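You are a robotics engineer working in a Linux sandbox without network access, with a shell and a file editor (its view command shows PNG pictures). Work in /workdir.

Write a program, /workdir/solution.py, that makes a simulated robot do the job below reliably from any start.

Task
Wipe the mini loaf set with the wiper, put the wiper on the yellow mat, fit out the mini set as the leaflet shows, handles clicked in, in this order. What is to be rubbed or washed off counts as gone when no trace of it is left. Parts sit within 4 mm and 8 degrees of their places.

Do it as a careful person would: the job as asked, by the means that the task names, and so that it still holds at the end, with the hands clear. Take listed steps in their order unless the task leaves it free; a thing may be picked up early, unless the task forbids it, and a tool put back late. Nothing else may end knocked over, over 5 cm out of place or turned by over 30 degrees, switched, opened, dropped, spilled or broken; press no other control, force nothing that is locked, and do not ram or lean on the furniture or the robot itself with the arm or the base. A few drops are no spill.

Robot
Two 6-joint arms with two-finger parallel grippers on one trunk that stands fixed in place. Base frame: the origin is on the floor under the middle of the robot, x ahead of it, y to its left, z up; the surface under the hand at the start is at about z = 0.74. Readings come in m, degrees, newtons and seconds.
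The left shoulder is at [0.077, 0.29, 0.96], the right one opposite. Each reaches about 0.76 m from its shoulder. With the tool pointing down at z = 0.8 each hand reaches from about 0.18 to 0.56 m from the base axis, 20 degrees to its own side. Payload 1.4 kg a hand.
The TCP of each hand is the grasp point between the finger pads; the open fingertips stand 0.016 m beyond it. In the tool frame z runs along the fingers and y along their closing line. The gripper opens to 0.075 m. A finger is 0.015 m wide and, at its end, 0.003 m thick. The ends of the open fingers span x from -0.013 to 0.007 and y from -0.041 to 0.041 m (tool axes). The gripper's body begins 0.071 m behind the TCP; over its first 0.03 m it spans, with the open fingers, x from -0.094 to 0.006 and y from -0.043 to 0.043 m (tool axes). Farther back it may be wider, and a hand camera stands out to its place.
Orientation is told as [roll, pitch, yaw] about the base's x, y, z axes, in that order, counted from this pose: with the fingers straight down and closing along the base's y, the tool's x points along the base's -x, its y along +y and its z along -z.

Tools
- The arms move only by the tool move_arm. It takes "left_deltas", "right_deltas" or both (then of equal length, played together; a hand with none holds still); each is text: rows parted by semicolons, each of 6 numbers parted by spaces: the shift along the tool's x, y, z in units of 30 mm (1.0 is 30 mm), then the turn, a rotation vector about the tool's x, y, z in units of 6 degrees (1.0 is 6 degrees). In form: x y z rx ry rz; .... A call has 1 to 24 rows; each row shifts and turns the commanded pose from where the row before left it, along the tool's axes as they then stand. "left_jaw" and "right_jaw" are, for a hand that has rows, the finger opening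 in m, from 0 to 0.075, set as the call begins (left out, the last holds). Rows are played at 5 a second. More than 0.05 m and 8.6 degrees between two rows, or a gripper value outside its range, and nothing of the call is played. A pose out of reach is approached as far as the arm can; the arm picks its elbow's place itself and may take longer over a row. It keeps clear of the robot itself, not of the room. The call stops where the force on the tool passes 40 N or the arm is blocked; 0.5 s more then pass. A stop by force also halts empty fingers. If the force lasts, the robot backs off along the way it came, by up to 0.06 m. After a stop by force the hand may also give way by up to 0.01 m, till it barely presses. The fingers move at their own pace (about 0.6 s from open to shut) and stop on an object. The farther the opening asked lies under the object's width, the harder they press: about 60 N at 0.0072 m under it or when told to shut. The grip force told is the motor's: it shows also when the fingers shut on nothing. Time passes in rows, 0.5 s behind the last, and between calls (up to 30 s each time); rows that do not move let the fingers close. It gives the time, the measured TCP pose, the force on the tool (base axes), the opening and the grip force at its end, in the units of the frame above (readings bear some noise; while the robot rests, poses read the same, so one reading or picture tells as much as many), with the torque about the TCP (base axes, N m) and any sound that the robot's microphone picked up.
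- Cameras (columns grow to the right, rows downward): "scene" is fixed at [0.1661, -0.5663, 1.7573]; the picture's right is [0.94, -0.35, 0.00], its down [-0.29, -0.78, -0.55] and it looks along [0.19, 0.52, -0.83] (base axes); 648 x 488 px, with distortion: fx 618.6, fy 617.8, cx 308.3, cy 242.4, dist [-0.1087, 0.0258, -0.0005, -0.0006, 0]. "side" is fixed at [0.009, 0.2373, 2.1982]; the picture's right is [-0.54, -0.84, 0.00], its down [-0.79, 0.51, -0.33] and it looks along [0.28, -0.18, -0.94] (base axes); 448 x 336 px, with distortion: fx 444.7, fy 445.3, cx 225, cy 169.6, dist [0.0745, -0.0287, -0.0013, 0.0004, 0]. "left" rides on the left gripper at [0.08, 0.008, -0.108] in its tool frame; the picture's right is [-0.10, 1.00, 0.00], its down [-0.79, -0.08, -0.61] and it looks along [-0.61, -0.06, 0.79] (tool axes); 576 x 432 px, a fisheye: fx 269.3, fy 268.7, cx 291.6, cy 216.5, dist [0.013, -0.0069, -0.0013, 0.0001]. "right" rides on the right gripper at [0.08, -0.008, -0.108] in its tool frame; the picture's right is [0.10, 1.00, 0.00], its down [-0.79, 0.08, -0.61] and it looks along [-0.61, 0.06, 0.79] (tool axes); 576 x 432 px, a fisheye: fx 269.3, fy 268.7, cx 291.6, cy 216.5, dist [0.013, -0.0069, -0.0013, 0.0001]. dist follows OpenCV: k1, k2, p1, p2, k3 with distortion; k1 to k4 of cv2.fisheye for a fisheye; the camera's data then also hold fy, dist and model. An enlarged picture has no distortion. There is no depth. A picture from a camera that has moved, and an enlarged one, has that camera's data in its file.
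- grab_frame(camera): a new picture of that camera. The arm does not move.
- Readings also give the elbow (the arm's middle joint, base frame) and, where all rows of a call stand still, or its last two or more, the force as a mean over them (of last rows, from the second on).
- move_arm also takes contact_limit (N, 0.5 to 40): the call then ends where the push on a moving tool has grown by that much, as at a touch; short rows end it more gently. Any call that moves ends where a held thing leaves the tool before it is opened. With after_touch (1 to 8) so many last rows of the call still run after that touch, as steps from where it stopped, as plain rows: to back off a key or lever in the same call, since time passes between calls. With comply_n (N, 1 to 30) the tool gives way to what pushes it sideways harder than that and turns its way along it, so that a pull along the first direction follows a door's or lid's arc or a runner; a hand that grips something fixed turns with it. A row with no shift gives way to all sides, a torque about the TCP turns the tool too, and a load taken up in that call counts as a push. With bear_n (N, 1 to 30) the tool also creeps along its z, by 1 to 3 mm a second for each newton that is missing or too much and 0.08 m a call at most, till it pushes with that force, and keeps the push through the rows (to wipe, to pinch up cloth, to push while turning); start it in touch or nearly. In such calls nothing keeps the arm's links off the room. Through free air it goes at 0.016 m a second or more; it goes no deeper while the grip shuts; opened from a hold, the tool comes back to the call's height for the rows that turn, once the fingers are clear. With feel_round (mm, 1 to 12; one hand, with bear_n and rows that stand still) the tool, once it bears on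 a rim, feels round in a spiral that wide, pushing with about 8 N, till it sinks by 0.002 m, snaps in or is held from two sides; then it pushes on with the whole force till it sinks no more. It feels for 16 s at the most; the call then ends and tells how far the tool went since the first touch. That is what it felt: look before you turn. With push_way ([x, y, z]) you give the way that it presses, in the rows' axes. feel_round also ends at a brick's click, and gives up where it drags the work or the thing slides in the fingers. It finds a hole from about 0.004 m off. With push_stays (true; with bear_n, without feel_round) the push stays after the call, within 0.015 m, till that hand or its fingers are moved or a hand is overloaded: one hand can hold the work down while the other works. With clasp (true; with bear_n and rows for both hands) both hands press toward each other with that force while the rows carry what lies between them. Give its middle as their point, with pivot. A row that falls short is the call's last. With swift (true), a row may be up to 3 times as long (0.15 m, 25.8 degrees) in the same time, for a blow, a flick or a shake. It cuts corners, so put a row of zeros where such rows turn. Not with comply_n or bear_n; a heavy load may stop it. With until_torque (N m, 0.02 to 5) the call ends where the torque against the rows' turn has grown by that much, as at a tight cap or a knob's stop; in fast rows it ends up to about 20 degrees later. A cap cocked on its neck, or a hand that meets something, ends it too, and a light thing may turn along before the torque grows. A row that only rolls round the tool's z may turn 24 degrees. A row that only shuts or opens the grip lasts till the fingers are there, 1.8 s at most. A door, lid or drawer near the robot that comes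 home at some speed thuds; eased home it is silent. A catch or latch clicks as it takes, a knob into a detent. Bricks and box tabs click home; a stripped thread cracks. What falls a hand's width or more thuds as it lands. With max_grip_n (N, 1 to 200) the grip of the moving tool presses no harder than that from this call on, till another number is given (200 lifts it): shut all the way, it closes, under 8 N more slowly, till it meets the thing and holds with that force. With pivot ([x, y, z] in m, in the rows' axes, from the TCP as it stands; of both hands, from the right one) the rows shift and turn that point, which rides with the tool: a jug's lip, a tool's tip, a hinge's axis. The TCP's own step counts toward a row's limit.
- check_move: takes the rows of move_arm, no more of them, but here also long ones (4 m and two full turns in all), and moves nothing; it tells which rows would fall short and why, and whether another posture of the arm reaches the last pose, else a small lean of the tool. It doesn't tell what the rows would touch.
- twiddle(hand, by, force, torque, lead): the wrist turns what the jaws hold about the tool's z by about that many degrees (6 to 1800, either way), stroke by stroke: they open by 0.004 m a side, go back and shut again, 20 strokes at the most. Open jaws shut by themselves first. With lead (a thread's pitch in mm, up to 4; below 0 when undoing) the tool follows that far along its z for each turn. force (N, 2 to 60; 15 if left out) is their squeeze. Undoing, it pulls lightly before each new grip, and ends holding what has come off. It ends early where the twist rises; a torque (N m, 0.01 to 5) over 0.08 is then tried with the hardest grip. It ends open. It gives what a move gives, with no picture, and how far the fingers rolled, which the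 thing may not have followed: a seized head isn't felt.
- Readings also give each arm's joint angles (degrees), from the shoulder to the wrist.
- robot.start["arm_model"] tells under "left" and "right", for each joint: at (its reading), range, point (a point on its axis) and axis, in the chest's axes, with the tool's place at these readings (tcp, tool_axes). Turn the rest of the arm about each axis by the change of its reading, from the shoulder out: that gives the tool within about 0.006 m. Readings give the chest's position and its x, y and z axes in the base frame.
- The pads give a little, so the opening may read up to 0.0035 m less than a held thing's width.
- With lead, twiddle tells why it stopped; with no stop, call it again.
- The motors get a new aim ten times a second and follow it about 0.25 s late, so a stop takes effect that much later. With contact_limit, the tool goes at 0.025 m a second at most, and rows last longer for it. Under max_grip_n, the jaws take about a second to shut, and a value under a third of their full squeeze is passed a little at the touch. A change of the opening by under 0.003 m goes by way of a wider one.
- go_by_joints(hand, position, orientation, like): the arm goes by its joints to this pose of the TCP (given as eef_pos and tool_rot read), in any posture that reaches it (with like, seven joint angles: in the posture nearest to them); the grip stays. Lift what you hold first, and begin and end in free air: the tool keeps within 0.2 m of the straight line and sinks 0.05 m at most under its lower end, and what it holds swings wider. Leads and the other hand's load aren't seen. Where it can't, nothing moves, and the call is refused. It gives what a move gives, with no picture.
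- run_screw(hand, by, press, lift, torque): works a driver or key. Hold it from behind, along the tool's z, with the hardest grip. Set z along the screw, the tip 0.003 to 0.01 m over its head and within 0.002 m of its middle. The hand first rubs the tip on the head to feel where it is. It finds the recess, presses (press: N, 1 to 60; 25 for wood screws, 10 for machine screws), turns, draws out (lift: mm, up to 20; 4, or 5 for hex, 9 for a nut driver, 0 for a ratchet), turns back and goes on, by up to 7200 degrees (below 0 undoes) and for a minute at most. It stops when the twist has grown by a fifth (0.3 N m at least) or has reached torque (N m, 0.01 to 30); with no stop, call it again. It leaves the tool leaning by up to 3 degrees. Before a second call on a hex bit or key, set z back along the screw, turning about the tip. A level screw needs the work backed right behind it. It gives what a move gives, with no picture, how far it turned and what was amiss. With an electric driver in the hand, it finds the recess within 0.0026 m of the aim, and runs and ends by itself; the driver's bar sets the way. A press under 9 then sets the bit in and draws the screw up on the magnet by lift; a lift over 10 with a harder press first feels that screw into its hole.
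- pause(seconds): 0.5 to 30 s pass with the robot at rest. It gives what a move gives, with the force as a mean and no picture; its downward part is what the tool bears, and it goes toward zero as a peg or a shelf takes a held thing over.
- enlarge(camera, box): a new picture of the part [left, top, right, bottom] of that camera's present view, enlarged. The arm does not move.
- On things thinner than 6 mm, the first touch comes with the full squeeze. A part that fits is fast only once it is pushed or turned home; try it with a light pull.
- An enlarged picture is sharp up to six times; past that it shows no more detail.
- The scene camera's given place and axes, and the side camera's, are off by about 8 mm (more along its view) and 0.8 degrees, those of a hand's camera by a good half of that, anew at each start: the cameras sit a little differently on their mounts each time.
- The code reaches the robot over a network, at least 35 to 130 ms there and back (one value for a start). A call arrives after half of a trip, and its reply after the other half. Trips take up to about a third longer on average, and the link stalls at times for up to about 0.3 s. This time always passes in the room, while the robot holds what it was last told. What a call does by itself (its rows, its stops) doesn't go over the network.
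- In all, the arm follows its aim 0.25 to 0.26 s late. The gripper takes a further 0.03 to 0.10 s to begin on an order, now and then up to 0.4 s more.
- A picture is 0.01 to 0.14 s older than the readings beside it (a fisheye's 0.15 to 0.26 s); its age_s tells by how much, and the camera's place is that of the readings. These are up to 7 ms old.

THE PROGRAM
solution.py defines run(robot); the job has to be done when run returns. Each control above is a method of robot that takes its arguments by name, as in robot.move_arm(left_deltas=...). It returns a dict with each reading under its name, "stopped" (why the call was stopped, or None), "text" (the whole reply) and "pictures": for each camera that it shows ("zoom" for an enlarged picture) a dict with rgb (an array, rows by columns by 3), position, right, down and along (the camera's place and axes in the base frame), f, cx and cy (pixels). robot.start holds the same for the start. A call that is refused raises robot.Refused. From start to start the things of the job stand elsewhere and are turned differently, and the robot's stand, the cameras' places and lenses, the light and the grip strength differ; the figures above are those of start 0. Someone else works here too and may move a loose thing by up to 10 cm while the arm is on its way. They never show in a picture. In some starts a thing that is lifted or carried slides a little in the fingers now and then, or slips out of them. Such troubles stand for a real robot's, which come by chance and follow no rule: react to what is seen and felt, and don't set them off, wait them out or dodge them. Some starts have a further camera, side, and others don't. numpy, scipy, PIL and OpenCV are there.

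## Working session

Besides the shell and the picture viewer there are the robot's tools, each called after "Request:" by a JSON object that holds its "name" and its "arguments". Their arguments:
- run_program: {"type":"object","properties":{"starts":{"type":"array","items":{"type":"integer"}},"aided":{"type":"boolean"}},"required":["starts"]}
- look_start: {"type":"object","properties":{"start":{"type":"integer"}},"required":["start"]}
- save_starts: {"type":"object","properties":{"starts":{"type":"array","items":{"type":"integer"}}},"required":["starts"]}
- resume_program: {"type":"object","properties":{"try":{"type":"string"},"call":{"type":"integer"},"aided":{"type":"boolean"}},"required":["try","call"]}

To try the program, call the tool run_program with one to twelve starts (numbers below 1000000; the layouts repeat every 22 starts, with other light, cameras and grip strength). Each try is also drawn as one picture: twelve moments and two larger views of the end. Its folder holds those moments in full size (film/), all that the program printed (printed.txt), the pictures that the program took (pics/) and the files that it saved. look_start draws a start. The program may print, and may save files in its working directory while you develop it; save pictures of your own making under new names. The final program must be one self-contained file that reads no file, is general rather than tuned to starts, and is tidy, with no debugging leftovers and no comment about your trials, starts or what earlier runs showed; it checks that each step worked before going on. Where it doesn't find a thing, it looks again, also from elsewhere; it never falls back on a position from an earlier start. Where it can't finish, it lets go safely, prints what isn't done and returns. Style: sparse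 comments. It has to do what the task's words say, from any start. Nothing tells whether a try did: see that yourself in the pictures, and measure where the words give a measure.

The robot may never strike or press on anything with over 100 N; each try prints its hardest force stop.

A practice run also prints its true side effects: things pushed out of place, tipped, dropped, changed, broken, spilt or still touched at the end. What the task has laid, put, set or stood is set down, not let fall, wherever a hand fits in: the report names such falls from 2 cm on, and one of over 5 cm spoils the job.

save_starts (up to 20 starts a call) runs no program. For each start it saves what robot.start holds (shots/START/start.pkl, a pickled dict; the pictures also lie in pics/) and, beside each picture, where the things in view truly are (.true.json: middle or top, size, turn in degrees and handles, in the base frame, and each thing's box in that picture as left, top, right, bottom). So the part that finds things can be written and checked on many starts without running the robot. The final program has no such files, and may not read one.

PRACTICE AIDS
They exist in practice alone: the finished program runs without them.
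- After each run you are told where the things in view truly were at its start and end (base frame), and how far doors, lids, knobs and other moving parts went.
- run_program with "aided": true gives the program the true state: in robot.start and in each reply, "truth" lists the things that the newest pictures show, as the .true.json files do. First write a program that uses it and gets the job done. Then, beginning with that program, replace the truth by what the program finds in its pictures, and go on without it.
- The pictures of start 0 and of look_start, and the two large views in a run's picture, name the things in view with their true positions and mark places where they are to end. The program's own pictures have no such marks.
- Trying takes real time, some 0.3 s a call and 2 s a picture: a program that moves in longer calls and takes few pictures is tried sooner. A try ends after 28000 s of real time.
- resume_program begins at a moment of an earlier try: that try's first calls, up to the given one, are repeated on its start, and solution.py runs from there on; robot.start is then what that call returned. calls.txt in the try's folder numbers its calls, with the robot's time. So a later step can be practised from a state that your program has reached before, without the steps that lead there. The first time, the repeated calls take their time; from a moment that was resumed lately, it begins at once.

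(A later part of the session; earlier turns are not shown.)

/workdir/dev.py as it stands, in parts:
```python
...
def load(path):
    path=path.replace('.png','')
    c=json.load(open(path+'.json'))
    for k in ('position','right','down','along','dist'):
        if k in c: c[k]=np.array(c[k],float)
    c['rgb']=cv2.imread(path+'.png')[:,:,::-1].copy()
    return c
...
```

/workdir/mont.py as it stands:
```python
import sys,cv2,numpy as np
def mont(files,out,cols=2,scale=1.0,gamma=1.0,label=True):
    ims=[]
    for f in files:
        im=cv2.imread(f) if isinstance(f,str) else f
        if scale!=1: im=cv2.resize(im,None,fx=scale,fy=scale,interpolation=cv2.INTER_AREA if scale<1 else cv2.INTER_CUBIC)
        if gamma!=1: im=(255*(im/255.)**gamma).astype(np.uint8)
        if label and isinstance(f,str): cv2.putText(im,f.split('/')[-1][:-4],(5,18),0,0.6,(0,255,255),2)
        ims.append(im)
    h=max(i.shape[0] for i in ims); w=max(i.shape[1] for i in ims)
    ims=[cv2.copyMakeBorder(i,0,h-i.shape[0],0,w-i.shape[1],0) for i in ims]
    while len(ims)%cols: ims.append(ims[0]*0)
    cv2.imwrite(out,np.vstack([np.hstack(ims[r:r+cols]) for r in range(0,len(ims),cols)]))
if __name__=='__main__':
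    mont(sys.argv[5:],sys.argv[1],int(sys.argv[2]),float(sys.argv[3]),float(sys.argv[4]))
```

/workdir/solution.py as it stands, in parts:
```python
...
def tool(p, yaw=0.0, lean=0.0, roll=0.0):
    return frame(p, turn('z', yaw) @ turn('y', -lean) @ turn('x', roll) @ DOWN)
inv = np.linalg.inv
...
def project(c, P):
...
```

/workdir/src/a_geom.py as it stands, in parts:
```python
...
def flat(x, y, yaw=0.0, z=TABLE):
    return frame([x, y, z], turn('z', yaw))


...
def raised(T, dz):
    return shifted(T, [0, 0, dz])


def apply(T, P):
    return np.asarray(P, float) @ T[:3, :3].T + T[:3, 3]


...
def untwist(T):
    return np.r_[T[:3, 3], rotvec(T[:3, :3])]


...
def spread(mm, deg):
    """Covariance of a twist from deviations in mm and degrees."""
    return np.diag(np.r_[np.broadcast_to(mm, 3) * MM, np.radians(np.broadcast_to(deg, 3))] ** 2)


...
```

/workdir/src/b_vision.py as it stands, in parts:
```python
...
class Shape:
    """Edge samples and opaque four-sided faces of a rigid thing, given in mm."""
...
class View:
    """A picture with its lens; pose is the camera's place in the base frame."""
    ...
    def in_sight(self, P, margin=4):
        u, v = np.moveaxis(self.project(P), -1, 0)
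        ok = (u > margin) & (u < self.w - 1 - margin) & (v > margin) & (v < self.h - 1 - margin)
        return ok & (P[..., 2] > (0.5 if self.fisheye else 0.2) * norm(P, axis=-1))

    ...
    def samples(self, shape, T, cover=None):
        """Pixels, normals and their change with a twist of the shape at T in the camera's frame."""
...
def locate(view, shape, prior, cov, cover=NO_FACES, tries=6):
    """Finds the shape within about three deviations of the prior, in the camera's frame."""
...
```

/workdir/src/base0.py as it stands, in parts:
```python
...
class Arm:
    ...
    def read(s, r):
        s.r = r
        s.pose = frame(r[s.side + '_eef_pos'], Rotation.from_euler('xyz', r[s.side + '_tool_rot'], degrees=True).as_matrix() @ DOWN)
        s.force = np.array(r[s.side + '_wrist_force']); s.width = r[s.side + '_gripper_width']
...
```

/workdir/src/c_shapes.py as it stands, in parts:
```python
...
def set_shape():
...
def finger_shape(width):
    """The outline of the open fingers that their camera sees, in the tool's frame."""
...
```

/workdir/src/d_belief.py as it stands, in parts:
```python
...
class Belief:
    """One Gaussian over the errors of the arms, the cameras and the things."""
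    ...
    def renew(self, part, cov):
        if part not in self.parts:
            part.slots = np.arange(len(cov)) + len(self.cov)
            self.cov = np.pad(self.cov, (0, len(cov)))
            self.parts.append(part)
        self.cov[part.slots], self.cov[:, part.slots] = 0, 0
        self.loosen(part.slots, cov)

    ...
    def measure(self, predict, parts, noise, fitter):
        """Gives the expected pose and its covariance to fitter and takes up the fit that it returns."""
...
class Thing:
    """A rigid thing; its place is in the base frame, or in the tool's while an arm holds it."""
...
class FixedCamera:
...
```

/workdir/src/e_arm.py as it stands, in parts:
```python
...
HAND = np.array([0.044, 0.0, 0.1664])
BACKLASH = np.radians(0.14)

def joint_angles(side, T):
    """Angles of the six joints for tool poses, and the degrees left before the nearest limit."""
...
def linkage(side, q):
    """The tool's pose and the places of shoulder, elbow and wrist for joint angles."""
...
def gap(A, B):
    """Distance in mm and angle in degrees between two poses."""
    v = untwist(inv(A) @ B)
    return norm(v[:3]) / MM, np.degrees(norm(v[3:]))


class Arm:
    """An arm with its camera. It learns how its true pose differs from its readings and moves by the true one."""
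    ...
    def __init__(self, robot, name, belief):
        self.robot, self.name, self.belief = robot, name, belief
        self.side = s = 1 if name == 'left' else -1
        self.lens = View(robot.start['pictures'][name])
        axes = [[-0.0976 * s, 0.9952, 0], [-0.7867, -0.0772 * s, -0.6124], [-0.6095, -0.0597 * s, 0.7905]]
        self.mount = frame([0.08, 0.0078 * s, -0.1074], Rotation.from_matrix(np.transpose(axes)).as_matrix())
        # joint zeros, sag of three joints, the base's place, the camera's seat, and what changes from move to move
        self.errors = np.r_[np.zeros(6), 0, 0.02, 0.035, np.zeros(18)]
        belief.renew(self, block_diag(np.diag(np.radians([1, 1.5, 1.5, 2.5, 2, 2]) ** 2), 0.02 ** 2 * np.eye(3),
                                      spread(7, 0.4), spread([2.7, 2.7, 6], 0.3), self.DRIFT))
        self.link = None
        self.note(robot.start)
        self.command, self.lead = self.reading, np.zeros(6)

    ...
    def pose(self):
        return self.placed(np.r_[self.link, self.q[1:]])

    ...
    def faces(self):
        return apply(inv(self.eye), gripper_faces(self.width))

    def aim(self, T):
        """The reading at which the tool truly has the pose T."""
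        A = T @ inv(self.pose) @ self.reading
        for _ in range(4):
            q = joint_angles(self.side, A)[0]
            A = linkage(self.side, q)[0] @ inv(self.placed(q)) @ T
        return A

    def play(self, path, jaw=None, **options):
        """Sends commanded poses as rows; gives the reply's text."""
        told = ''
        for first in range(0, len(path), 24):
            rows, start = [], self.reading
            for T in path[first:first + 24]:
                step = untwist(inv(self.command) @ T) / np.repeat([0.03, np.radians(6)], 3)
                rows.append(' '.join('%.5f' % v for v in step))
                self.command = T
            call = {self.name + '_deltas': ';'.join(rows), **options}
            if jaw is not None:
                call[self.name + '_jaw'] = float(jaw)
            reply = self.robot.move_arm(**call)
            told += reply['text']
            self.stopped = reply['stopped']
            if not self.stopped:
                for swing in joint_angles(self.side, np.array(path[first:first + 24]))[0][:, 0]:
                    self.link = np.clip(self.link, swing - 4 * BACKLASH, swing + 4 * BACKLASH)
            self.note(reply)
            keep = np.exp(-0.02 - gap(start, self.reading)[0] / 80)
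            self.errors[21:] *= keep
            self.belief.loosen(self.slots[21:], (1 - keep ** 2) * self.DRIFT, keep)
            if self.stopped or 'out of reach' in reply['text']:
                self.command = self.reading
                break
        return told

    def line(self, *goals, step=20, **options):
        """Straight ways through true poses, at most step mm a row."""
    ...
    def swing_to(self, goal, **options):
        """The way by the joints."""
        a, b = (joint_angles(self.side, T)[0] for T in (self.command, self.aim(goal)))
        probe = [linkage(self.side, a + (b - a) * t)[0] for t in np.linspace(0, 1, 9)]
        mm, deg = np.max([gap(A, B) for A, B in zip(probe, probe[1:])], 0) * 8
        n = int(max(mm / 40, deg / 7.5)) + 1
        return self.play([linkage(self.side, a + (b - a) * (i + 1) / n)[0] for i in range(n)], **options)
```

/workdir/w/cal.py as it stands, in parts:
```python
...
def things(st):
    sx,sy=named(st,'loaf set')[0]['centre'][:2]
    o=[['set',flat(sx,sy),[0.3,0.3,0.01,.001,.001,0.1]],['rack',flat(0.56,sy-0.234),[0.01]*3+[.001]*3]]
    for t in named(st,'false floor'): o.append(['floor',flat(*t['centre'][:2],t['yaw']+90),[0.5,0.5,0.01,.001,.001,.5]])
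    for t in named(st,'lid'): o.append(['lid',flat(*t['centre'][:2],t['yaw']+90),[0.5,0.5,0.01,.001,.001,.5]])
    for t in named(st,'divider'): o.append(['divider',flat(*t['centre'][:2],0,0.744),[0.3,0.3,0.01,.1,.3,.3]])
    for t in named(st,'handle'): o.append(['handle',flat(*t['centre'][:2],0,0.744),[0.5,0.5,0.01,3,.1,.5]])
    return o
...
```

```bash
cd /workdir; cat >> src/e_arm.py <<'EOF'

    def settle(self, goal, mm=0.6, deg=0.35, tries=6):
        """Works off what the joints' friction leaves of the way to a pose."""
        for _ in range(tries):
            if np.all(np.less(gap(self.pose, goal), (mm, deg))):
                return True
            error = joint_angles(self.side, self.aim(goal))[0] - np.r_[self.link, self.q[1:]]
            way = np.sign(error) * (np.abs(error) > np.minimum(mm * MM / LEVERS / 2, np.radians(deg / 2)))
            error[0] += self.link + way[0] * BACKLASH - self.q[0]
            lead = joint_angles(self.side, self.command)[0] - self.q
            lead = np.where(way, error + way * np.maximum(way * lead, STICTION), lead)
            note('   settle', np.degrees(error).round(2), np.degrees(lead).round(2), np.round(gap(self.pose, goal), 2))
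            self.play([linkage(self.side, self.q + lead)[0]] * 2)
        return bool(np.all(np.less(gap(self.pose, goal), (mm, deg))))
EOF
sed -i 's/^BACKLASH = np.radians(0.14)/BACKLASH = np.radians(0.14)\nSTICTION = np.radians([0.12, 0.2, 0.2, 0.15, 0.2, 0.2])\nLEVERS = np.array([0.5, 0.5, 0.35, 0.25, 0.17, 0.08])/' src/e_arm.py
cat > src/f_cell.py <<'EOF'


# ---------------------------------------------------------------- looking

class Cell:
    """The robot, its cameras and the things that they have shown."""

    def __init__(self, robot):
        self.robot, self.belief, self.things = robot, Belief(), []
        self.left, self.right = self.arms = [Arm(robot, name, self.belief) for name in ('left', 'right')]
        self.fixed = [FixedCamera(name, picture, self.belief)
                      for name, picture in robot.start['pictures'].items() if name in ('scene', 'side')]

    def put(self, thing, place, cov, holder=None):
        thing.place, thing.holder = place, holder
        self.belief.renew(thing, cov)
        if thing not in self.things:
            self.things.append(thing)
        return thing

    def picture(self, eye, points=None):
        """A new picture; with points in the base frame, an enlarged one round them."""
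        reply = None
        if points is not None:
            P = apply(inv(eye.camera), points)
            uv = eye.lens.project(P[eye.lens.in_sight(P)])
            if len(uv):
                size = np.array([eye.lens.w, eye.lens.h])
                half = np.clip(np.ptp(uv, axis=0).max() / 2 + 10, 40, 160)
                middle = np.clip((uv.min(0) + uv.max(0)) / 2, half, size - half)
                reply = self.robot.enlarge(camera=eye.name, box=[int(v) for v in (*middle - half, *middle + half)])
        reply = reply or self.robot.grab_frame(camera=eye.name)
        for arm in self.arms:
            arm.note(reply)
        view = View(reply['pictures'].get('zoom') or reply['pictures'][eye.name])
        view.eye, view.cover = eye, eye.faces()
        return view

    def see(self, view, thing, shape=None, least=0.45):
        """Fits a thing to a picture and learns from it; None where it isn't there."""
        eye = view.eye
        cover = np.concatenate([NO_FACES] + [apply(inv(eye.camera) @ other.pose, other.shape.faces)
                                             for other in self.things if other is not thing])

        def fitter(prior, cov):
            fit = locate(view, shape or thing.shape, prior, cov, cover)
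            note('see', eye.name, thing.name, 'score %.2f n %d off %.1f' % (fit.score, fit.count, fit.off),
                 mmdeg(inv(prior) @ fit.T), view=view, items=[(shape or thing.shape, fit.T, cover)])
            return fit if fit.score > least and fit.count > 20 and fit.off < 7 else None

        parts = {eye, thing, thing.holder or thing}
        noise = spread(0.5, 0.2) if view.fisheye else spread(0.2, 0.1)
        return self.belief.measure(lambda: inv(eye.camera) @ thing.pose, parts, noise, fitter)

    def see_fingers(self, view):
        arm = view.eye

        def fitter(prior, cov):
            view.cover = NO_FACES
            fit = locate(view, finger_shape(arm.width), prior, cov)
            note('fingers', arm.name, 'score %.2f off %.1f' % (fit.score, fit.off), mmdeg(inv(prior) @ fit.T))
            return fit if fit.score > 0.5 else None

        fit = self.belief.measure(lambda: inv(arm.eye), [arm], spread(0.3, 0.15), fitter)
        view.cover = arm.faces()
        return fit
EOF
cat > src/z_dev.py <<'EOF'


# ---------------------------------------------------------------- development only
import pickle, time, os
np.set_printoptions(precision=2, suppress=True, linewidth=170)
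DEV = dict(calls=0, n=0, clock=0.0)


def mmdeg(T):
    v = untwist(T)
    return np.r_[v[:3] * 1000, np.degrees(v[3:])]


def note(*a, view=None, items=()):
    if view is not None:
        DEV['n'] += 1
        im = (255 * (view.rgb[:, :, ::-1] / 255.) ** 0.7).astype(np.uint8)
        k = 2 if view.fisheye else 1
        im = cv2.resize(im, None, fx=k, fy=k, interpolation=cv2.INTER_CUBIC)
        for shape, T, cover in items:
            uv, n, J, seen = view.samples(shape, T, cover)
            for p in ((uv[seen] + 0.5) * k - 0.5):
                cv2.circle(im, (int(p[0] * 8), int(p[1] * 8)), 8, (0, 0, 255), -1, cv2.LINE_AA, 3)
        cv2.imwrite('v%03d_%d.jpg' % (DEV['calls'], DEV['n']), im)
        a = a + ('[v%03d_%d]' % (DEV['calls'], DEV['n']),)
    print('%d %.0fs' % (DEV['calls'], DEV['clock']), *a)


class Counted:
    def __init__(self, robot):
        self.inner, self.start, self.Refused = robot, robot.start, robot.Refused
        self.truth = robot.start.get('truth')

    def __getattr__(self, name):
        if name.startswith('__'):
            raise AttributeError(name)

        def call(**kw):
            DEV['calls'] += 1
            r = getattr(self.inner, name)(**kw)
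            DEV['clock'] = r.get('clock', DEV['clock'])
            self.truth = r.get('truth') or self.truth
            extra = [l for l in r['text'].split('\n') if l and not l.startswith(('clock', 'left_', 'right_', 'chest', 'left joints', 'right joints'))]
            if extra and name not in ('grab_frame', 'enlarge'):
                note('TEXT', extra)
            return r
        return call


def freeze(obj):
    """Plain data for the program's objects, so that a later version of the classes can take them up."""
    import io
    class P(pickle.Pickler):
        def persistent_id(self, o):
            if isinstance(o, Counted):
                return 'robot'
            if isinstance(o, type) and globals().get(o.__name__) is o and o.__module__ == Shape.__module__:
                return 'class ' + o.__name__
    f = io.BytesIO()
    P(f, 2).dump(obj)
    return f.getvalue()


def checkpoint(obj, tag=''):
    for a in obj.arms + obj.fixed:
        a.lens.grad = a.lens.maps = None
    open('ck%d.pkl' % DEV['calls'], 'wb').write(freeze((obj, dict(DEV))))
    note('CHECKPOINT', tag)


def restore(robot, path):
    class U(pickle.Unpickler):
        def persistent_load(self, pid):
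            return robot if pid == 'robot' else globals()[pid[6:]]
    obj, dev = U(open('/workdir/runs/' + path, 'rb')).load()
    DEV.update(dev)
    return obj


def snap(cell, tag, points=None, eye=None):
    v = cell.picture(eye or cell.fixed[0], points)
    note('snap', tag, view=v)
    return v


def cube(p, r):
    return np.array(p) + r * np.array([[a, b, c] for a in (-1, 1) for b in (-1, 1) for c in (-1, 1)])
EOF
cat > mk <<'EOF'
#!/bin/bash
cd /workdir; cat src/[a-z]_*.py "$@" > solution.py; python3 -m py_compile solution.py && wc -l solution.py
EOF
chmod +x mk
cat > w/e2.py <<'EOF'


def from_truth(cell, truth):
    cell.set = None; cell.floors, cell.lids, cell.dividers, cell.handles = [], [], [], []
    for t in truth:
        if t['name'] == 'mini loaf set':
            cell.set = cell.put(Thing('set', set_shape()), flat(*t['centre'][:2]), spread([5, 5, 0.1], [0.02, 0.02, 0.3]))
        for key, group, shape, z in (('false floor', cell.floors, floor_shape, TABLE), ('sliding lid', cell.lids, lid_shape, TABLE), ('divider', cell.dividers, divider_shape, 0.744), ('carrying handle', cell.handles, handle_shape, 0.744)):
            if key in t['name']:
                group.append(cell.put(Thing(key.split()[-1] + str(len(group)), shape()), flat(*t['centre'][:2], t['yaw'] + 90, z), spread([3, 3, 0.3], [0.1, 0.1, 2] if z == TABLE else [3, 3, 2])))
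        if t['name'] == 'wiper':
            cell.cloth = np.array(t['centre'])
        if t['name'] == 'yellow mat':
            cell.mat = np.array(t['top'])


def park(arm):
    arm.swing_to(tool([0.25, 0.42 * arm.side, 1.0], 30 * arm.side, 0))


def run(robot):
    robot = Counted(robot)
    cell = Cell(robot)
    from_truth(cell, robot.truth)
    sy = cell.set.place[1, 3]
    for arm in cell.arms:
        s = arm.side
        cell.see_fingers(cell.picture(arm))
        for i, (x, y, z, yaw, lean) in enumerate([(0.42, 0.08, 0.92, -20, 0), (0.48, 0.04, 0.88, -80, 25), (0.5, 0.08, 0.86, 10, 30), (0.40, 0.0, 0.87, -60, 10)]):
            G = tool([x, sy * 0.5 + s * y, z], s * yaw, lean)
            print('slack', joint_angles(s, arm.aim(G))[1])
            arm.swing_to(G, jaw=0.03 if i % 2 else 0.075)
            arm.play([arm.command])
            v = cell.picture(arm)
            cell.see_fingers(v)
            cell.see(v, cell.set)
            for f in cell.floors:
                cell.see(v, f)
            print('settled', arm.settle(G, 0.4, 0.25), gap(arm.pose, G))
            cell.see(cell.picture(arm), cell.set)
        print(np.degrees(arm.errors[:9]), 1000 * arm.errors[9:12], np.degrees(arm.errors[12:15]), 1000 * arm.errors[15:18])
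        if arm is cell.left:
            park(arm)
    checkpoint(cell, 'calibrated')
    arm = cell.right
    arm.swing_to(tool(cell.cloth + [0, 0, 0.1], 0, 10), jaw=0.06)
    snap(cell, 'cloth', eye=arm)
    G = tool([*cell.cloth[:2], 0.744 + 0.016 + 0.004], 0, 10)
    arm.line(G)
    arm.settle(G, 1, 1)
    snap(cell, 'on cloth', cube(cell.cloth, 0.07))
    arm.play([arm.command] * 5, bear_n=4)
    note('borne', mmdeg(inv(G) @ arm.pose), arm.force)
    arm.play([arm.command] * 6, bear_n=4, jaw=0)
    note('shut', mmdeg(inv(G) @ arm.pose), arm.force, arm.width, arm.grip)
    snap(cell, 'pinched', cube(cell.cloth, 0.07))
    arm.line(raised(G, 0.15))
    note('up', mmdeg(inv(raised(G, 0.15)) @ arm.pose), arm.force, arm.width, arm.grip)
    snap(cell, 'lifted', cube(cell.cloth + [0, 0, 0.1], 0.1))
    snap(cell, 'lifted', eye=arm)
    checkpoint(cell, 'cloth up')
EOF
./mk w/e2.py
```

```text
916 solution.py
```

Request:
{"name": "run_program", "arguments": {"starts": [3], "aided": true}}

```text
start 3: the program crashed; ended at 0 s after 1 calls; force stops 0; side effects: none; picture: runs/010_start3/film.png
truly, at the start (base frame, m): wiper middle [0.384, -0.216, 0.751]; mini loaf set middle [0.54, 0.06, 0.772], turned -90.0 degrees; yellow mat top [0.385, -0.218, 0.744], turned -90.0 degrees; pierced false floor middle [0.352, 0.152, 0.752], turned -85.0 degrees; tin divider middle [0.522, -0.174, 0.764], turned -90.0 degrees; mini sliding lid middle [0.328, 0.311, 0.755], turned -15.0 degrees; pierced false floor middle [0.354, 0.051, 0.752], turned -88.0 degrees; tin divider middle [0.56, -0.174, 0.764], turned -90.0 degrees; mini sliding lid middle [0.458, 0.345, 0.755], turned -174.0 degrees; pierced false floor middle [0.354, -0.04, 0.752],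 turned -83.0 degrees; tin divider middle [0.598, -0.174, 0.764], turned -90.0 degrees; mini sliding lid middle [0.571, 0.331, 0.755], turned 177.0 degrees; carrying handle middle [0.56, -0.244, 0.778], turned -90.0 degrees; carrying handle middle [0.56, -0.286, 0.778], turned -90.0 degrees; red spacer middle [0.325, -0.565, 0.752], turned 180.0 degrees; five-hole plate middle [0.385, -0.435, 0.748], turned -65.0 degrees
truly, at the end (base frame, m): wiper middle [0.384, -0.216, 0.751]; mini loaf set middle [0.54, 0.06, 0.772], turned -90.0 degrees; yellow mat top [0.385, -0.218, 0.744], turned -90.0 degrees; pierced false floor middle [0.352, 0.152, 0.752], turned -85.0 degrees; tin divider middle [0.522, -0.174, 0.764], turned -90.0 degrees; mini sliding lid middle [0.328, 0.311, 0.755], turned -15.0 degrees; pierced false floor middle [0.354, 0.051, 0.752], turned -88.0 degrees; tin divider middle [0.56, -0.174, 0.764], turned -90.0 degrees; mini sliding lid middle [0.458, 0.345, 0.755], turned -174.0 degrees; pierced false floor middle [0.354, -0.04, 0.752], turned -83.0 degrees; tin divider middle [0.598, -0.174, 0.764], turned -90.0 degrees; mini sliding lid middle [0.571, 0.331, 0.755], turned 177.0 degrees; carrying handle middle [0.56, -0.244, 0.778], turned -90.0 degrees; carrying handle middle [0.56, -0.286, 0.778], turned -90.0 degrees; red spacer middle [0.325, -0.565, 0.752], turned 180.0 degrees; five-hole plate middle [0.385, -0.435, 0.748], turned -65.0 degrees
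Traceback (most recent call last):
  File "solution.py", line 883, in run
    cell.see_fingers(cell.picture(arm))
                     ~~~~~~~~~~~~^^^^^
  File "solution.py", line 736, in picture
    arm.note(reply)
    ~~~~~~~~^^^^^^^
  File "solution.py", line 606, in note
    R = Rotation.from_euler('xyz', reply[self.name + '_tool_rot'], degrees=True).as_matrix() @ DOWN
                                   ~~~~~^^^^^^^^^^^^^^^^^^^^^^^^^
KeyError: 'left_tool_rot'
```

```bash
cd /workdir; ./py - <<'EOF'
from dev import *
np.set_printoptions(precision=3)
for st in (3,0,7):
    log=pickle.load(open(f'runs/008_start{st}/survey.pkl','rb'))
    for a in (0,18):
        L=log[a:a+18]
        A=np.concatenate([np.c_[l[1][:3,:3],np.eye(3)] for l in L]); y=np.concatenate([l[4]['position']-l[1][:3,3] for l in L])
        x=np.linalg.lstsq(A,y,rcond=None)[0]; print(x*1000,(y-A@x).reshape(-1,3).std(0)*1000)
        R=Rotation.from_matrix([l[1][:3,:3].T@View(l[4]).told[:3,:3] for l in L]); print('    ',np.round(R.mean().as_matrix().T,4).tolist(), np.degrees((R.mean().inv()*R).as_rotvec().std(0)))
EOF
```

```text
[  79.346    7.946 -108.872   -0.971    1.017   -2.086] [0.124 0.157 0.149]
     [[-0.099, 0.9951, 0.0001], [-0.787, -0.0783, -0.612], [-0.609, -0.0607, 0.7909]] [0.037 0.034 0.03 ]
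[  79.594   -7.932 -108.346    0.472   -0.008   -0.388] [0.145 0.136 0.139]
     [[0.0964, 0.9953, 0.0004], [-0.7867, 0.0764, -0.6127], [-0.6098, 0.0587, 0.7904]] [0.026 0.037 0.038]
[  80.007    7.702 -107.599   -0.984   -0.095   -0.456] [0.212 0.191 0.17 ]
     [[-0.0972, 0.9953, -0.0007], [-0.7871, -0.0773, -0.612], [-0.6091, -0.0589, 0.7909]] [0.037 0.02  0.025]
[  79.919   -7.723 -108.062    0.36     0.552   -0.084] [0.186 0.228 0.134]
     [[0.0976, 0.9952, 0.0002], [-0.7866, 0.0772, -0.6126], [-0.6097, 0.0596, 0.7904]] [0.029 0.047 0.033]
[  79.579    7.786 -108.36    -0.908    0.38    -1.259] [0.162 0.128 0.114]
     [[-0.098, 0.9952, -0.0008], [-0.7883, -0.0782, -0.6102], [-0.6074, -0.0592, 0.7922]] [0.054 0.043 0.066]
[  77.803   -7.663 -104.309    0.336    0.212    0.761] [0.162 0.158 0.149]
     [[0.0967, 0.9953, -0.0015], [-0.7859, 0.0755, -0.6137], [-0.6107, 0.0605, 0.7895]] [0.065 0.047 0.056]
```

```bash
cd /workdir; python3 - <<'EOF'
s=open('src/f_cell.py').read()
s=s.replace('''        reply = None
        if points''','''        reply = None
        if not all(arm.rested for arm in self.arms):
            rest = self.robot.pause(seconds=0.5)
            for arm in self.arms:
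                arm.note(rest)
                arm.rested = True
        if points''').replace('''        for arm in self.arms:
            arm.note(reply)
''','')
open('src/f_cell.py','w').write(s)
s=open('src/e_arm.py').read()
s=s.replace("self.link = None\n","self.link, self.rested = None, True\n").replace("self.stopped = reply['stopped']","self.stopped, self.rested = reply['stopped'], False")
open('src/e_arm.py','w').write(s)
s=open('w/e2.py').read()
s=s.replace("            arm.play([arm.command])\n","")
open('w/e2.py','w').write(s)
EOF
./mk w/e2.py
```

```text
918 solution.py
```

Request:
{"name": "run_program", "arguments": {"starts": [3], "aided": true}}

```text
start 3: the program ran to its end; ended at 137 s after 109 calls; force stops 0; side effects: ls rag is still touched; picture: runs/011_start3/film.png
truly, at the start (base frame, m): wiper middle [0.384, -0.216, 0.751]; mini loaf set middle [0.54, 0.06, 0.772], turned -90.0 degrees; yellow mat top [0.385, -0.218, 0.744], turned -90.0 degrees; pierced false floor middle [0.352, 0.152, 0.752], turned -85.0 degrees; tin divider middle [0.522, -0.174, 0.764], turned -90.0 degrees; mini sliding lid middle [0.328, 0.311, 0.755], turned -15.0 degrees; pierced false floor middle [0.354, 0.051, 0.752], turned -88.0 degrees; tin divider middle [0.56, -0.174, 0.764], turned -90.0 degrees; mini sliding lid middle [0.458, 0.345, 0.755], turned -174.0 degrees; pierced false floor middle [0.354, -0.04, 0.752], turned -83.0 degrees; tin divider middle [0.598, -0.174, 0.764], turned -90.0 degrees; mini sliding lid middle [0.571, 0.331, 0.755], turned 177.0 degrees; carrying handle middle [0.56, -0.244, 0.778], turned -90.0 degrees; carrying handle middle [0.56, -0.286, 0.778], turned -90.0 degrees; red spacer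 middle [0.325, -0.565, 0.752], turned 180.0 degrees; five-hole plate middle [0.385, -0.435, 0.748], turned -65.0 degrees
truly, at the end (base frame, m): wiper middle [0.384, -0.21, 0.877]; mini loaf set middle [0.54, 0.06, 0.772], turned -90.0 degrees; yellow mat top [0.385, -0.218, 0.744], turned -90.0 degrees; pierced false floor middle [0.352, 0.152, 0.752], turned -85.0 degrees; tin divider middle [0.522, -0.174, 0.764], turned -90.0 degrees; mini sliding lid middle [0.328, 0.311, 0.755], turned -15.0 degrees; pierced false floor middle [0.354, 0.051, 0.752], turned -88.0 degrees; tin divider middle [0.56, -0.174, 0.764], turned -90.0 degrees; mini sliding lid middle [0.458, 0.345, 0.755], turned -174.0 degrees; pierced false floor middle [0.354, -0.04, 0.752], turned -83.0 degrees; tin divider middle [0.598, -0.174, 0.764], turned -90.0 degrees; mini sliding lid middle [0.571, 0.331, 0.755], turned 177.0 degrees; carrying handle middle [0.56, -0.244, 0.778], turned -90.0 degrees; carrying handle middle [0.56, -0.286, 0.778], turned -90.0 degrees; five-hole plate middle [0.385, -0.435, 0.748], turned -65.0 degrees; red spacer middle [0.325, -0.565, 0.752], turned 180.0 degrees
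 0.48  0.38  0.51 -0.2   0.29] [1.59 0.17]
78 99s    settle [ 0.09  0.03 -0.01 -0.11  0.01 -0.01] [ 0.34  0.48  0.19 -0.26 -0.19  0.24] [0.58 0.1 ]
settled False (np.float64(2.3883457729990623), np.float64(0.2813772825379408))
81 101s see right set score 0.53 n 633 off 1.4 [-0.34 -0.42 -0.68  0.07 -0.12 -0.09] [v081_35]
slack 25.165427923095628
84 105s fingers right score 0.77 off 1.1 [-0.27 -0.08  0.12  0.01 -0.06  0.12]
84 105s see right set score 0.59 n 663 off 2.4 [-0.39  2.29 -0.1   0.29  0.1  -0.01] [v084_36]
84 105s see right floor0 score 0.86 n 216 off 1.2 [-0.47  0.34  0.72  0.11  0.13 -0.03] [v084_37]
84 105s see right floor1 score 0.67 n 250 off 0.7 [-0.22  0.33  0.22  0.02  0.09 -0.03] [v084_38]
84 105s see right floor2 score 0.79 n 134 off 0.6 [-0.2   0.35  0.04  0.01  0.04 -0.04] [v084_39]
84 105s    settle [ 0.31  0.57 -0.8   0.5   0.44 -0.04] [ 0.43  1.   -1.21  0.8   0.64 -0.09] [3.99 0.66]
85 108s    settle [-0.32  0.46 -0.66  0.33  0.28 -0.08] [-0.44  1.35 -1.75  0.96  0.77 -0.12] [1.28 0.3 ]
86 109s    settle [-0.03 -0.81  1.17 -0.79 -0.21  0.05] [-0.17 -1.01  1.37 -0.95 -0.41  0.01] [1.67 0.49]
87 110s    settle [ 0.31 -0.28 -0.18 -0.02  0.01  0.01] [ 0.43 -0.75 -0.38 -0.18 -0.18 -0.04] [3.21 0.47]
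88 111s    settle [ 0.04 -0.07  0.22 -0.18  0.08  0.01] [ 0.2  -0.61  0.42 -0.52  0.28 -0.03] [0.61 0.09]
89 112s    settle [-0.32  0.27 -0.48  0.58  0.04  0.1 ] [-0.44  0.47 -0.76  0.82  0.24  0.06] [0.7 0.4]
settled False (np.float64(1.2233532317901283), np.float64(0.21595997578319728))
92 114s see right set score 0.59 n 669 off 0.9 [-0.    0.54 -0.09  0.13 -0.02  0.05] [v092_40]
[ 0.41  0.8   0.24  1.78 -2.13  1.46  0.08  0.83  2.02] [8.06 0.98 0.19] [-0.03 -0.57  0.06] [-0.75 -3.92 12.19]
92 114s CHECKPOINT calibrated
95 118s snap cloth [v095_41]
96 120s    settle [-0.17  0.6  -0.11  0.12 -0.27  0.2 ] [-0.29  1.21 -0.31  0.27 -0.54  0.2 ] [3.69 0.76]
97 121s    settle [ 0.47 -0.2  -0.03 -0.11 -0.16  0.12] [ 0.59 -0.4  -0.23  0.04 -0.43  0.12] [1.87 0.36]
98 122s    settle [ 0.12 -0.14  0.32 -0.47  0.15  0.17] [ 0.35 -0.49  0.52 -0.79 -0.12  0.17] [1.24 0.35]
101 124s snap on cloth [v101_42]
102 126s borne [-1.81  0.45  3.57  0.   -0.34 -0.17] [-2.6 -0.4  4.2]
103 132s shut [-3.96  0.53  4.13  0.38 -0.45 -0.27] [-1.1 -1.2  6.5] 0.0028 10.8
105 133s snap pinched [v105_43]
106 136s up [ 0.7   0.5  15.53  0.29  0.01 -0.34] [-0.4 -0.3 -0.6] 0.0029 10.4
108 137s snap lifted [v108_44]
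109 137s snap lifted [v109_45]
109 137s CHECKPOINT cloth up
```

```bash
cd /workdir; cat runs/011_start3/printed.txt
```

```text
1 0s fingers left score 0.77 off 2.1 [-1.92 -4.23 -3.7   0.04 -0.16 -0.01]
slack 7.401702045782997
4 4s fingers left score 0.83 off 0.4 [-0.02 -0.12 -0.02  0.01  0.01 -0.08]
4 4s see left set score 0.61 n 673 off 1.6 [-7.88 -1.69 -4.    0.03  1.69 -2.87] [v004_1]
4 4s see left floor0 score 0.76 n 184 off 1.1 [ 1.22  1.3   1.54  0.12  0.24 -0.11] [v004_2]
4 4s see left floor1 score 0.80 n 249 off 0.4 [ 1.03 -0.04  0.19 -0.08 -0.02 -0.02] [v004_3]
4 4s see left floor2 score 0.85 n 250 off 0.4 [ 1.05  0.72 -0.19  0.01  0.    0.19] [v004_4]
4 4s    settle [ 0.94  1.93 -2.51  1.93 -0.77  3.63] [ 1.25  2.15 -2.71  2.08 -0.97  4.04] [7.65 3.11]
5 7s    settle [-0.43  0.1   0.02 -0.03 -0.09  0.14] [-0.55  0.42 -0.18  0.12 -0.37  0.69] [1.42 0.31]
6 8s    settle [ 0.14 -0.37  0.59 -0.42  0.22 -0.23] [-0.12 -0.57  0.97 -0.68  0.42 -0.43] [0.6  0.38]
7 9s    settle [ 0.16 -0.14 -0.05  0.07 -0.07  0.19] [-0.1  -0.47 -0.25  0.22 -0.27  0.39] [1.15 0.21]
8 10s    settle [ 0.46  0.02 -0.03 -0.01 -0.08  0.05] [ 0.58  0.22 -0.23  0.14 -0.36  0.25] [1.1  0.16]
9 11s    settle [ 0.19 -0.08  0.03 -0.06  0.12 -0.02] [ 0.51 -0.28 -0.17 -0.21  0.32  0.18] [1.68 0.26]
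settled False (np.float64(0.8828041744718806), np.float64(0.023018577674786694))
12 13s see left set score 0.59 n 662 off 0.9 [ 0.13  0.79  0.01  0.06 -0.04  0.02] [v012_5]
slack 30.430987395530188
15 18s fingers left score 0.80 off 1.0 [ 0.02  0.03 -0.17  0.12 -0.14 -0.03]
15 18s see left set score 0.52 n 442 off 1.4 [0.17 0.1  0.89 0.23 0.01 0.23] [v015_6]
15 18s see left floor0 score 0.90 n 40 off 1.8 [ 1.11 -1.04 -0.32 -0.13  0.16  0.17] [v015_7]
15 18s see left floor1 score 0.81 n 243 off 0.7 [ 0.42 -0.15 -0.04 -0.05  0.09  0.06] [v015_8]
15 18s see left floor2 score 0.90 n 239 off 0.6 [ 0.22  0.42  0.06 -0.04 -0.02  0.08] [v015_9]
15 18s    settle [ 0.34  0.12 -0.42  0.08 -0.28  0.15] [ 0.55  0.32 -0.62  0.23 -0.65  0.41] [2.81 0.37]
16 20s    settle [-0.32 -0.02  0.09 -0.25  0.07  0.  ] [-0.44  0.18  0.29 -0.4  -0.31  0.26] [0.66 0.19]
17 21s    settle [ 0.31  0.06 -0.4   0.41  0.26  0.04] [ 0.43  0.33 -0.61  0.68  0.46  0.3 ] [1.54 0.28]
18 22s    settle [ 0.05  0.   -0.2  -0.19 -0.04 -0.08] [ 0.23  0.27 -0.62 -0.34  0.16  0.18] [2.07 0.38]
19 23s    settle [-0.14 -0.1   0.57 -0.13 -0.03 -0.14] [ 0.17 -0.3   0.77 -0.41  0.17 -0.34] [2.86 0.4 ]
20 24s    settle [-0.14  0.09 -0.56  0.54  0.02  0.13] [ 0.18  0.29 -0.93  0.8   0.22  0.33] [1.74 0.13]
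settled False (np.float64(1.8116823921237235), np.float64(0.269429411816451))
23 26s see left set score 0.52 n 434 off 1.0 [-0.29  0.03  0.5   0.16  0.    0.02] [v023_10]
slack 50.023411929193344
26 32s fingers left score 0.89 off 0.5 [-0.01 -0.15 -0.02 -0.02  0.03 -0.08]
26 32s see left set score 0.51 n 655 off 1.3 [-0.25 -0.11 -0.44  0.08  0.28 -0.16] [v026_11]
26 32s see left floor0 score 0.00 n 0 off 0.0 [-0.  0. -0.  0.  0.  0.] [v026_12]
26 32s see left floor1 score 0.00 n 0 off 0.0 [ 0.  0.  0.  0.  0. -0.] [v026_13]
26 32s see left floor2 score 0.00 n 0 off 0.0 [-0.  0.  0. -0.  0.  0.] [v026_14]
26 32s    settle [-0.15 -0.11 -0.1  -0.1  -0.1   0.19] [-0.27 -0.37 -0.3  -0.35 -0.3   0.39] [2.26 0.42]
27 34s    settle [ 0.4  -0.02  0.18  0.31  0.02  0.04] [ 0.52 -0.27  0.38  0.46 -0.18  0.24] [2.72 0.48]
28 35s    settle [ 0.06  0.08 -0.17  0.22  0.26 -0.17] [ 0.24  0.28 -0.37  0.6   0.46 -0.37] [1.17 0.37]
29 36s    settle [ 0.08  0.02 -0.04 -0.13 -0.22  0.01] [ 0.33  0.22 -0.28 -0.28 -0.42 -0.19] [0.74 0.25]
30 37s    settle [-0.3  -0.2   0.64 -0.24 -0.    0.18] [-0.42 -0.4   1.04 -0.62 -0.2   0.38] [2.71 0.32]
31 38s    settle [ 0.15 -0.06 -0.37  0.46 -0.09  0.15] [-0.11 -0.31 -0.57  0.61 -0.38  0.51] [1.89 0.18]
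settled False (np.float64(1.1700286624459315), np.float64(0.141036223220922))
34 40s see left set score 0.51 n 666 off 0.7 [ 0.14  0.27  0.07  0.02  0.13 -0.02] [v034_15]
slack 26.282196403324882
37 44s fingers left score 0.77 off 1.2 [-0.19  0.04  0.06  0.05 -0.18  0.02]
37 44s see left set score 0.56 n 530 off 1.2 [-0.01 -0.12  0.7  -0.12 -0.06  0.19] [v037_16]
37 44s see left floor0 score 1.00 n 8 off 0.1 [-0.02  0.06 -0.    0.    0.    0.  ] [v037_17]
37 44s see left floor1 score 0.83 n 247 off 0.2 [ 0.01  0.06  0.12 -0.02  0.02  0.02] [v037_18]
37 44s see left floor2 score 0.82 n 250 off 0.4 [-0.03 -0.17  0.2  -0.05  0.03 -0.01] [v037_19]
37 44s    settle [-0.23  0.13 -0.11  0.11 -0.28  0.05] [-0.35  0.35 -0.31  0.26 -0.52  0.12] [2.57 0.44]
38 47s    settle [ 0.14  0.05  0.07  0.02 -0.28  0.08] [-0.12  0.32  0.27  0.17 -0.81  0.15] [1.1  0.32]
39 48s    settle [ 0.15 -0.21  0.16 -0.34  0.16 -0.04] [-0.11 -0.41  0.51 -0.53  0.36  0.03] [1.38 0.42]
40 49s    settle [ 0.1  -0.13  0.08 -0.03 -0.04  0.03] [-0.16 -0.47  0.52 -0.22  0.16  0.09] [0.62 0.1 ]
41 50s    settle [ 0.1  -0.13  0.08 -0.03 -0.04  0.03] [-0.16 -0.6   0.6  -0.22  0.16  0.09] [0.62 0.1 ]
42 51s    settle [ 0.12 -0.18  0.15 -0.15 -0.09  0.04] [-0.14 -0.82  0.82 -0.49 -0.29  0.11] [0.65 0.2 ]
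settled False (np.float64(0.9573616392402257), np.float64(0.20235218916380204))
45 53s see left set score 0.58 n 519 off 1.4 [ 0.41  0.49  0.53  0.02  0.14 -0.1 ] [v045_20]
[-0.25 -0.31  0.34 -1.96  0.43 -3.07  0.13  1.23  1.81] [-5.59  1.84 -0.8 ] [ 0.23 -0.22 -0.04] [ 4.07 -3.66  1.51]
48 59s fingers right score 0.70 off 2.6 [  4.28  -0.46 -12.2    0.19  -0.1    0.11]
slack -1.2735160821981282
51 65s fingers right score 0.76 off 0.8 [ 0.1  -0.04 -0.1   0.08  0.09  0.15]
51 65s see right set score 0.60 n 531 off 1.4 [-1.86 15.09 10.24  2.9  -0.56  0.46] [v051_21]
51 65s see right floor0 score 0.89 n 250 off 1.0 [-0.87 -0.6   0.58  0.23  0.1   0.21] [v051_22]
51 65s see right floor1 score 0.77 n 246 off 0.5 [ 0.21 -0.12 -0.16  0.12  0.05  0.02] [v051_23]
51 65s see right floor2 score 0.70 n 228 off 0.6 [ 0.26  0.02 -0.33  0.09  0.05 -0.03] [v051_24]
51 65s    settle [-0.16 -2.76  3.81 -2.81  2.31 -0.55] [ 0.03 -2.96  4.01 -2.96  2.51 -0.75] [7.56 2.94]
52 68s    settle [-0.36 -0.03 -0.48  0.1   0.35 -0.02] [-0.48 -0.26 -0.75  0.25  0.91 -0.22] [2.48 0.54]
53 69s    settle [ 0.32  0.45 -0.18  0.   -0.43  0.18] [ 0.44  0.67 -0.63  0.15 -0.63  0.38] [2.8  0.53]
54 70s    settle [-0.31  0.5  -0.9   0.72 -0.11  0.03] [-0.43  1.21 -2.25  1.59 -0.41  0.23] [0.55 0.34]
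55 71s    settle [ 0.31  0.56 -1.01  0.53  0.05 -0.02] [ 0.43  1.82 -3.37  1.93 -0.26  0.18] [1.09 0.11]
56 72s    settle [-0.34 -0.39  1.02 -0.58  0.25 -0.3 ] [-0.46 -0.59  1.22 -0.73  0.45 -0.5 ] [1.59 0.35]
settled False (np.float64(2.84932821395434), np.float64(0.22257282890464863))
59 74s see right set score 0.61 n 504 off 2.8 [-0.61  2.1   0.58 -0.05 -0.18  0.05] [v059_25]
slack 32.99015626548779
62 78s fingers right score 0.81 off 1.5 [-0.47 -0.01  0.26 -0.06 -0.1   0.11]
62 78s see right set score 0.55 n 511 off 1.0 [-0.09  0.29 -0.1  -0.16 -0.19 -0.1 ] [v062_26]
62 78s see right floor0 score 0.82 n 249 off 1.3 [-0.01 -0.79 -0.51  0.16 -0.17  0.1 ] [v062_27]
62 78s see right floor1 score 0.86 n 247 off 0.8 [ 0.37 -0.19 -0.18  0.11 -0.12  0.03] [v062_28]
62 78s see right floor2 score 0.68 n 226 off 1.0 [ 0.37  0.33 -0.53  0.07 -0.01  0.05] [v062_29]
62 78s    settle [-0.25 -0.41  0.1  -0.34  0.42 -0.11] [-0.37 -0.61  0.3  -0.49  0.9   0.02] [3.87 0.78]
63 81s    settle [-0.06  0.03 -0.65  0.38 -0.04 -0.19] [-0.24  0.23 -1.1   0.6   0.44 -0.39] [3.23 0.32]
64 82s    settle [ 0.15  0.03 -0.62  0.33 -0.07 -0.12] [-0.17  0.26 -1.69  0.88  0.41 -0.32] [3.06 0.33]
65 83s    settle [ 0.32  0.11  0.64 -0.34 -0.02 -0.15] [ 0.44  0.45  0.84 -0.49  0.46 -0.51] [4.31 0.41]
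66 84s    settle [ 0.03 -0.02 -0.5   0.4  -0.22  0.23] [ 0.19  0.32 -0.78  0.64 -0.42  0.43] [2.4  0.29]
67 85s    settle [-0.32 -0.11  0.03 -0.04  0.05  0.26] [-0.44 -0.31 -0.25  0.2  -0.15  0.72] [0.82 0.29]
settled False (np.float64(1.0080660800304908), np.float64(0.1641301659099221))
70 87s see right set score 0.55 n 510 off 0.7 [-0.27 -0.13  0.02 -0.07 -0.08 -0.08] [v070_30]
slack 48.22457910470041
73 92s fingers right score 0.85 off 1.3 [ 0.26  0.05 -0.41  0.04  0.07  0.09]
73 92s see right set score 0.52 n 624 off 1.3 [-0.37 -0.59 -0.31  0.18 -0.1  -0.13] [v073_31]
73 92s see right floor0 score 0.00 n 0 off 0.0 [-0.  0.  0. -0. -0.  0.] [v073_32]
73 92s see right floor1 score 0.00 n 0 off 0.0 [-0.  0. -0. -0. -0. -0.] [v073_33]
73 92s see right floor2 score 0.00 n 0 off 0.0 [-0.  0.  0.  0.  0.  0.] [v073_34]
73 92s    settle [ 0.39 -0.75  0.97 -0.85 -0.34  0.22] [ 0.66 -1.34  1.54 -1.39 -0.73  0.47] [3.38 0.75]
74 95s    settle [-0.12  0.08 -0.34  0.34  0.12  0.08] [ 0.3   0.28 -0.54  0.49  0.32  0.33] [0.96 0.15]
75 96s    settle [-0.5   0.03 -0.31  0.19  0.01 -0.02] [-0.62  0.26 -0.82  0.52  0.21  0.23] [2.36 0.22]
76 97s    settle [ 0.35  0.14 -0.14  0.22 -0.37  0.05] [ 0.47  0.52 -0.79  0.77 -0.57  0.3 ] [0.79 0.4 ]
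77 98s    settle [ 0.04  0.05  0.18 -0.04 -0.    0.04] [ 0.19  0.48  0.38  0.51 -0.2   0.29] [1.59 0.17]
78 99s    settle [ 0.09  0.03 -0.01 -0.11  0.01 -0.01] [ 0.34  0.48  0.19 -0.26 -0.19  0.24] [0.58 0.1 ]
settled False (np.float64(2.3883457729990623), np.float64(0.2813772825379408))
81 101s see right set score 0.53 n 633 off 1.4 [-0.34 -0.42 -0.68  0.07 -0.12 -0.09] [v081_35]
slack 25.165427923095628
84 105s fingers right score 0.77 off 1.1 [-0.27 -0.08  0.12  0.01 -0.06  0.12]
84 105s see right set score 0.59 n 663 off 2.4 [-0.39  2.29 -0.1   0.29  0.1  -0.01] [v084_36]
84 105s see right floor0 score 0.86 n 216 off 1.2 [-0.47  0.34  0.72  0.11  0.13 -0.03] [v084_37]
84 105s see right floor1 score 0.67 n 250 off 0.7 [-0.22  0.33  0.22  0.02  0.09 -0.03] [v084_38]
84 105s see right floor2 score 0.79 n 134 off 0.6 [-0.2   0.35  0.04  0.01  0.04 -0.04] [v084_39]
84 105s    settle [ 0.31  0.57 -0.8   0.5   0.44 -0.04] [ 0.43  1.   -1.21  0.8   0.64 -0.09] [3.99 0.66]
85 108s    settle [-0.32  0.46 -0.66  0.33  0.28 -0.08] [-0.44  1.35 -1.75  0.96  0.77 -0.12] [1.28 0.3 ]
86 109s    settle [-0.03 -0.81  1.17 -0.79 -0.21  0.05] [-0.17 -1.01  1.37 -0.95 -0.41  0.01] [1.67 0.49]
87 110s    settle [ 0.31 -0.28 -0.18 -0.02  0.01  0.01] [ 0.43 -0.75 -0.38 -0.18 -0.18 -0.04] [3.21 0.47]
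88 111s    settle [ 0.04 -0.07  0.22 -0.18  0.08  0.01] [ 0.2  -0.61  0.42 -0.52  0.28 -0.03] [0.61 0.09]
89 112s    settle [-0.32  0.27 -0.48  0.58  0.04  0.1 ] [-0.44  0.47 -0.76  0.82  0.24  0.06] [0.7 0.4]
settled False (np.float64(1.2233532317901283), np.float64(0.21595997578319728))
92 114s see right set score 0.59 n 669 off 0.9 [-0.    0.54 -0.09  0.13 -0.02  0.05] [v092_40]
[ 0.41  0.8   0.24  1.78 -2.13  1.46  0.08  0.83  2.02] [8.06 0.98 0.19] [-0.03 -0.57  0.06] [-0.75 -3.92 12.19]
92 114s CHECKPOINT calibrated
95 118s snap cloth [v095_41]
96 120s    settle [-0.17  0.6  -0.11  0.12 -0.27  0.2 ] [-0.29  1.21 -0.31  0.27 -0.54  0.2 ] [3.69 0.76]
97 121s    settle [ 0.47 -0.2  -0.03 -0.11 -0.16  0.12] [ 0.59 -0.4  -0.23  0.04 -0.43  0.12] [1.87 0.36]
98 122s    settle [ 0.12 -0.14  0.32 -0.47  0.15  0.17] [ 0.35 -0.49  0.52 -0.79 -0.12  0.17] [1.24 0.35]
101 124s snap on cloth [v101_42]
102 126s borne [-1.81  0.45  3.57  0.   -0.34 -0.17] [-2.6 -0.4  4.2]
103 132s shut [-3.96  0.53  4.13  0.38 -0.45 -0.27] [-1.1 -1.2  6.5] 0.0028 10.8
105 133s snap pinched [v105_43]
106 136s up [ 0.7   0.5  15.53  0.29  0.01 -0.34] [-0.4 -0.3 -0.6] 0.0029 10.4
108 137s snap lifted [v108_44]
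109 137s snap lifted [v109_45]
109 137s CHECKPOINT cloth up
```

```bash
cd /workdir/runs/011_start3; python3 ../../mont.py ../../w/a.png 3 0.8 1 v101_42.jpg v105_43.jpg v108_44.jpg; python3 ../../mont.py ../../w/b.png 2 0.7 1 v095_41.jpg v109_45.jpg; python3 ../../mont.py ../../w/a.png 1 1 1 ../../w/a.png ../../w/b.png
```

```text
(no output)
```

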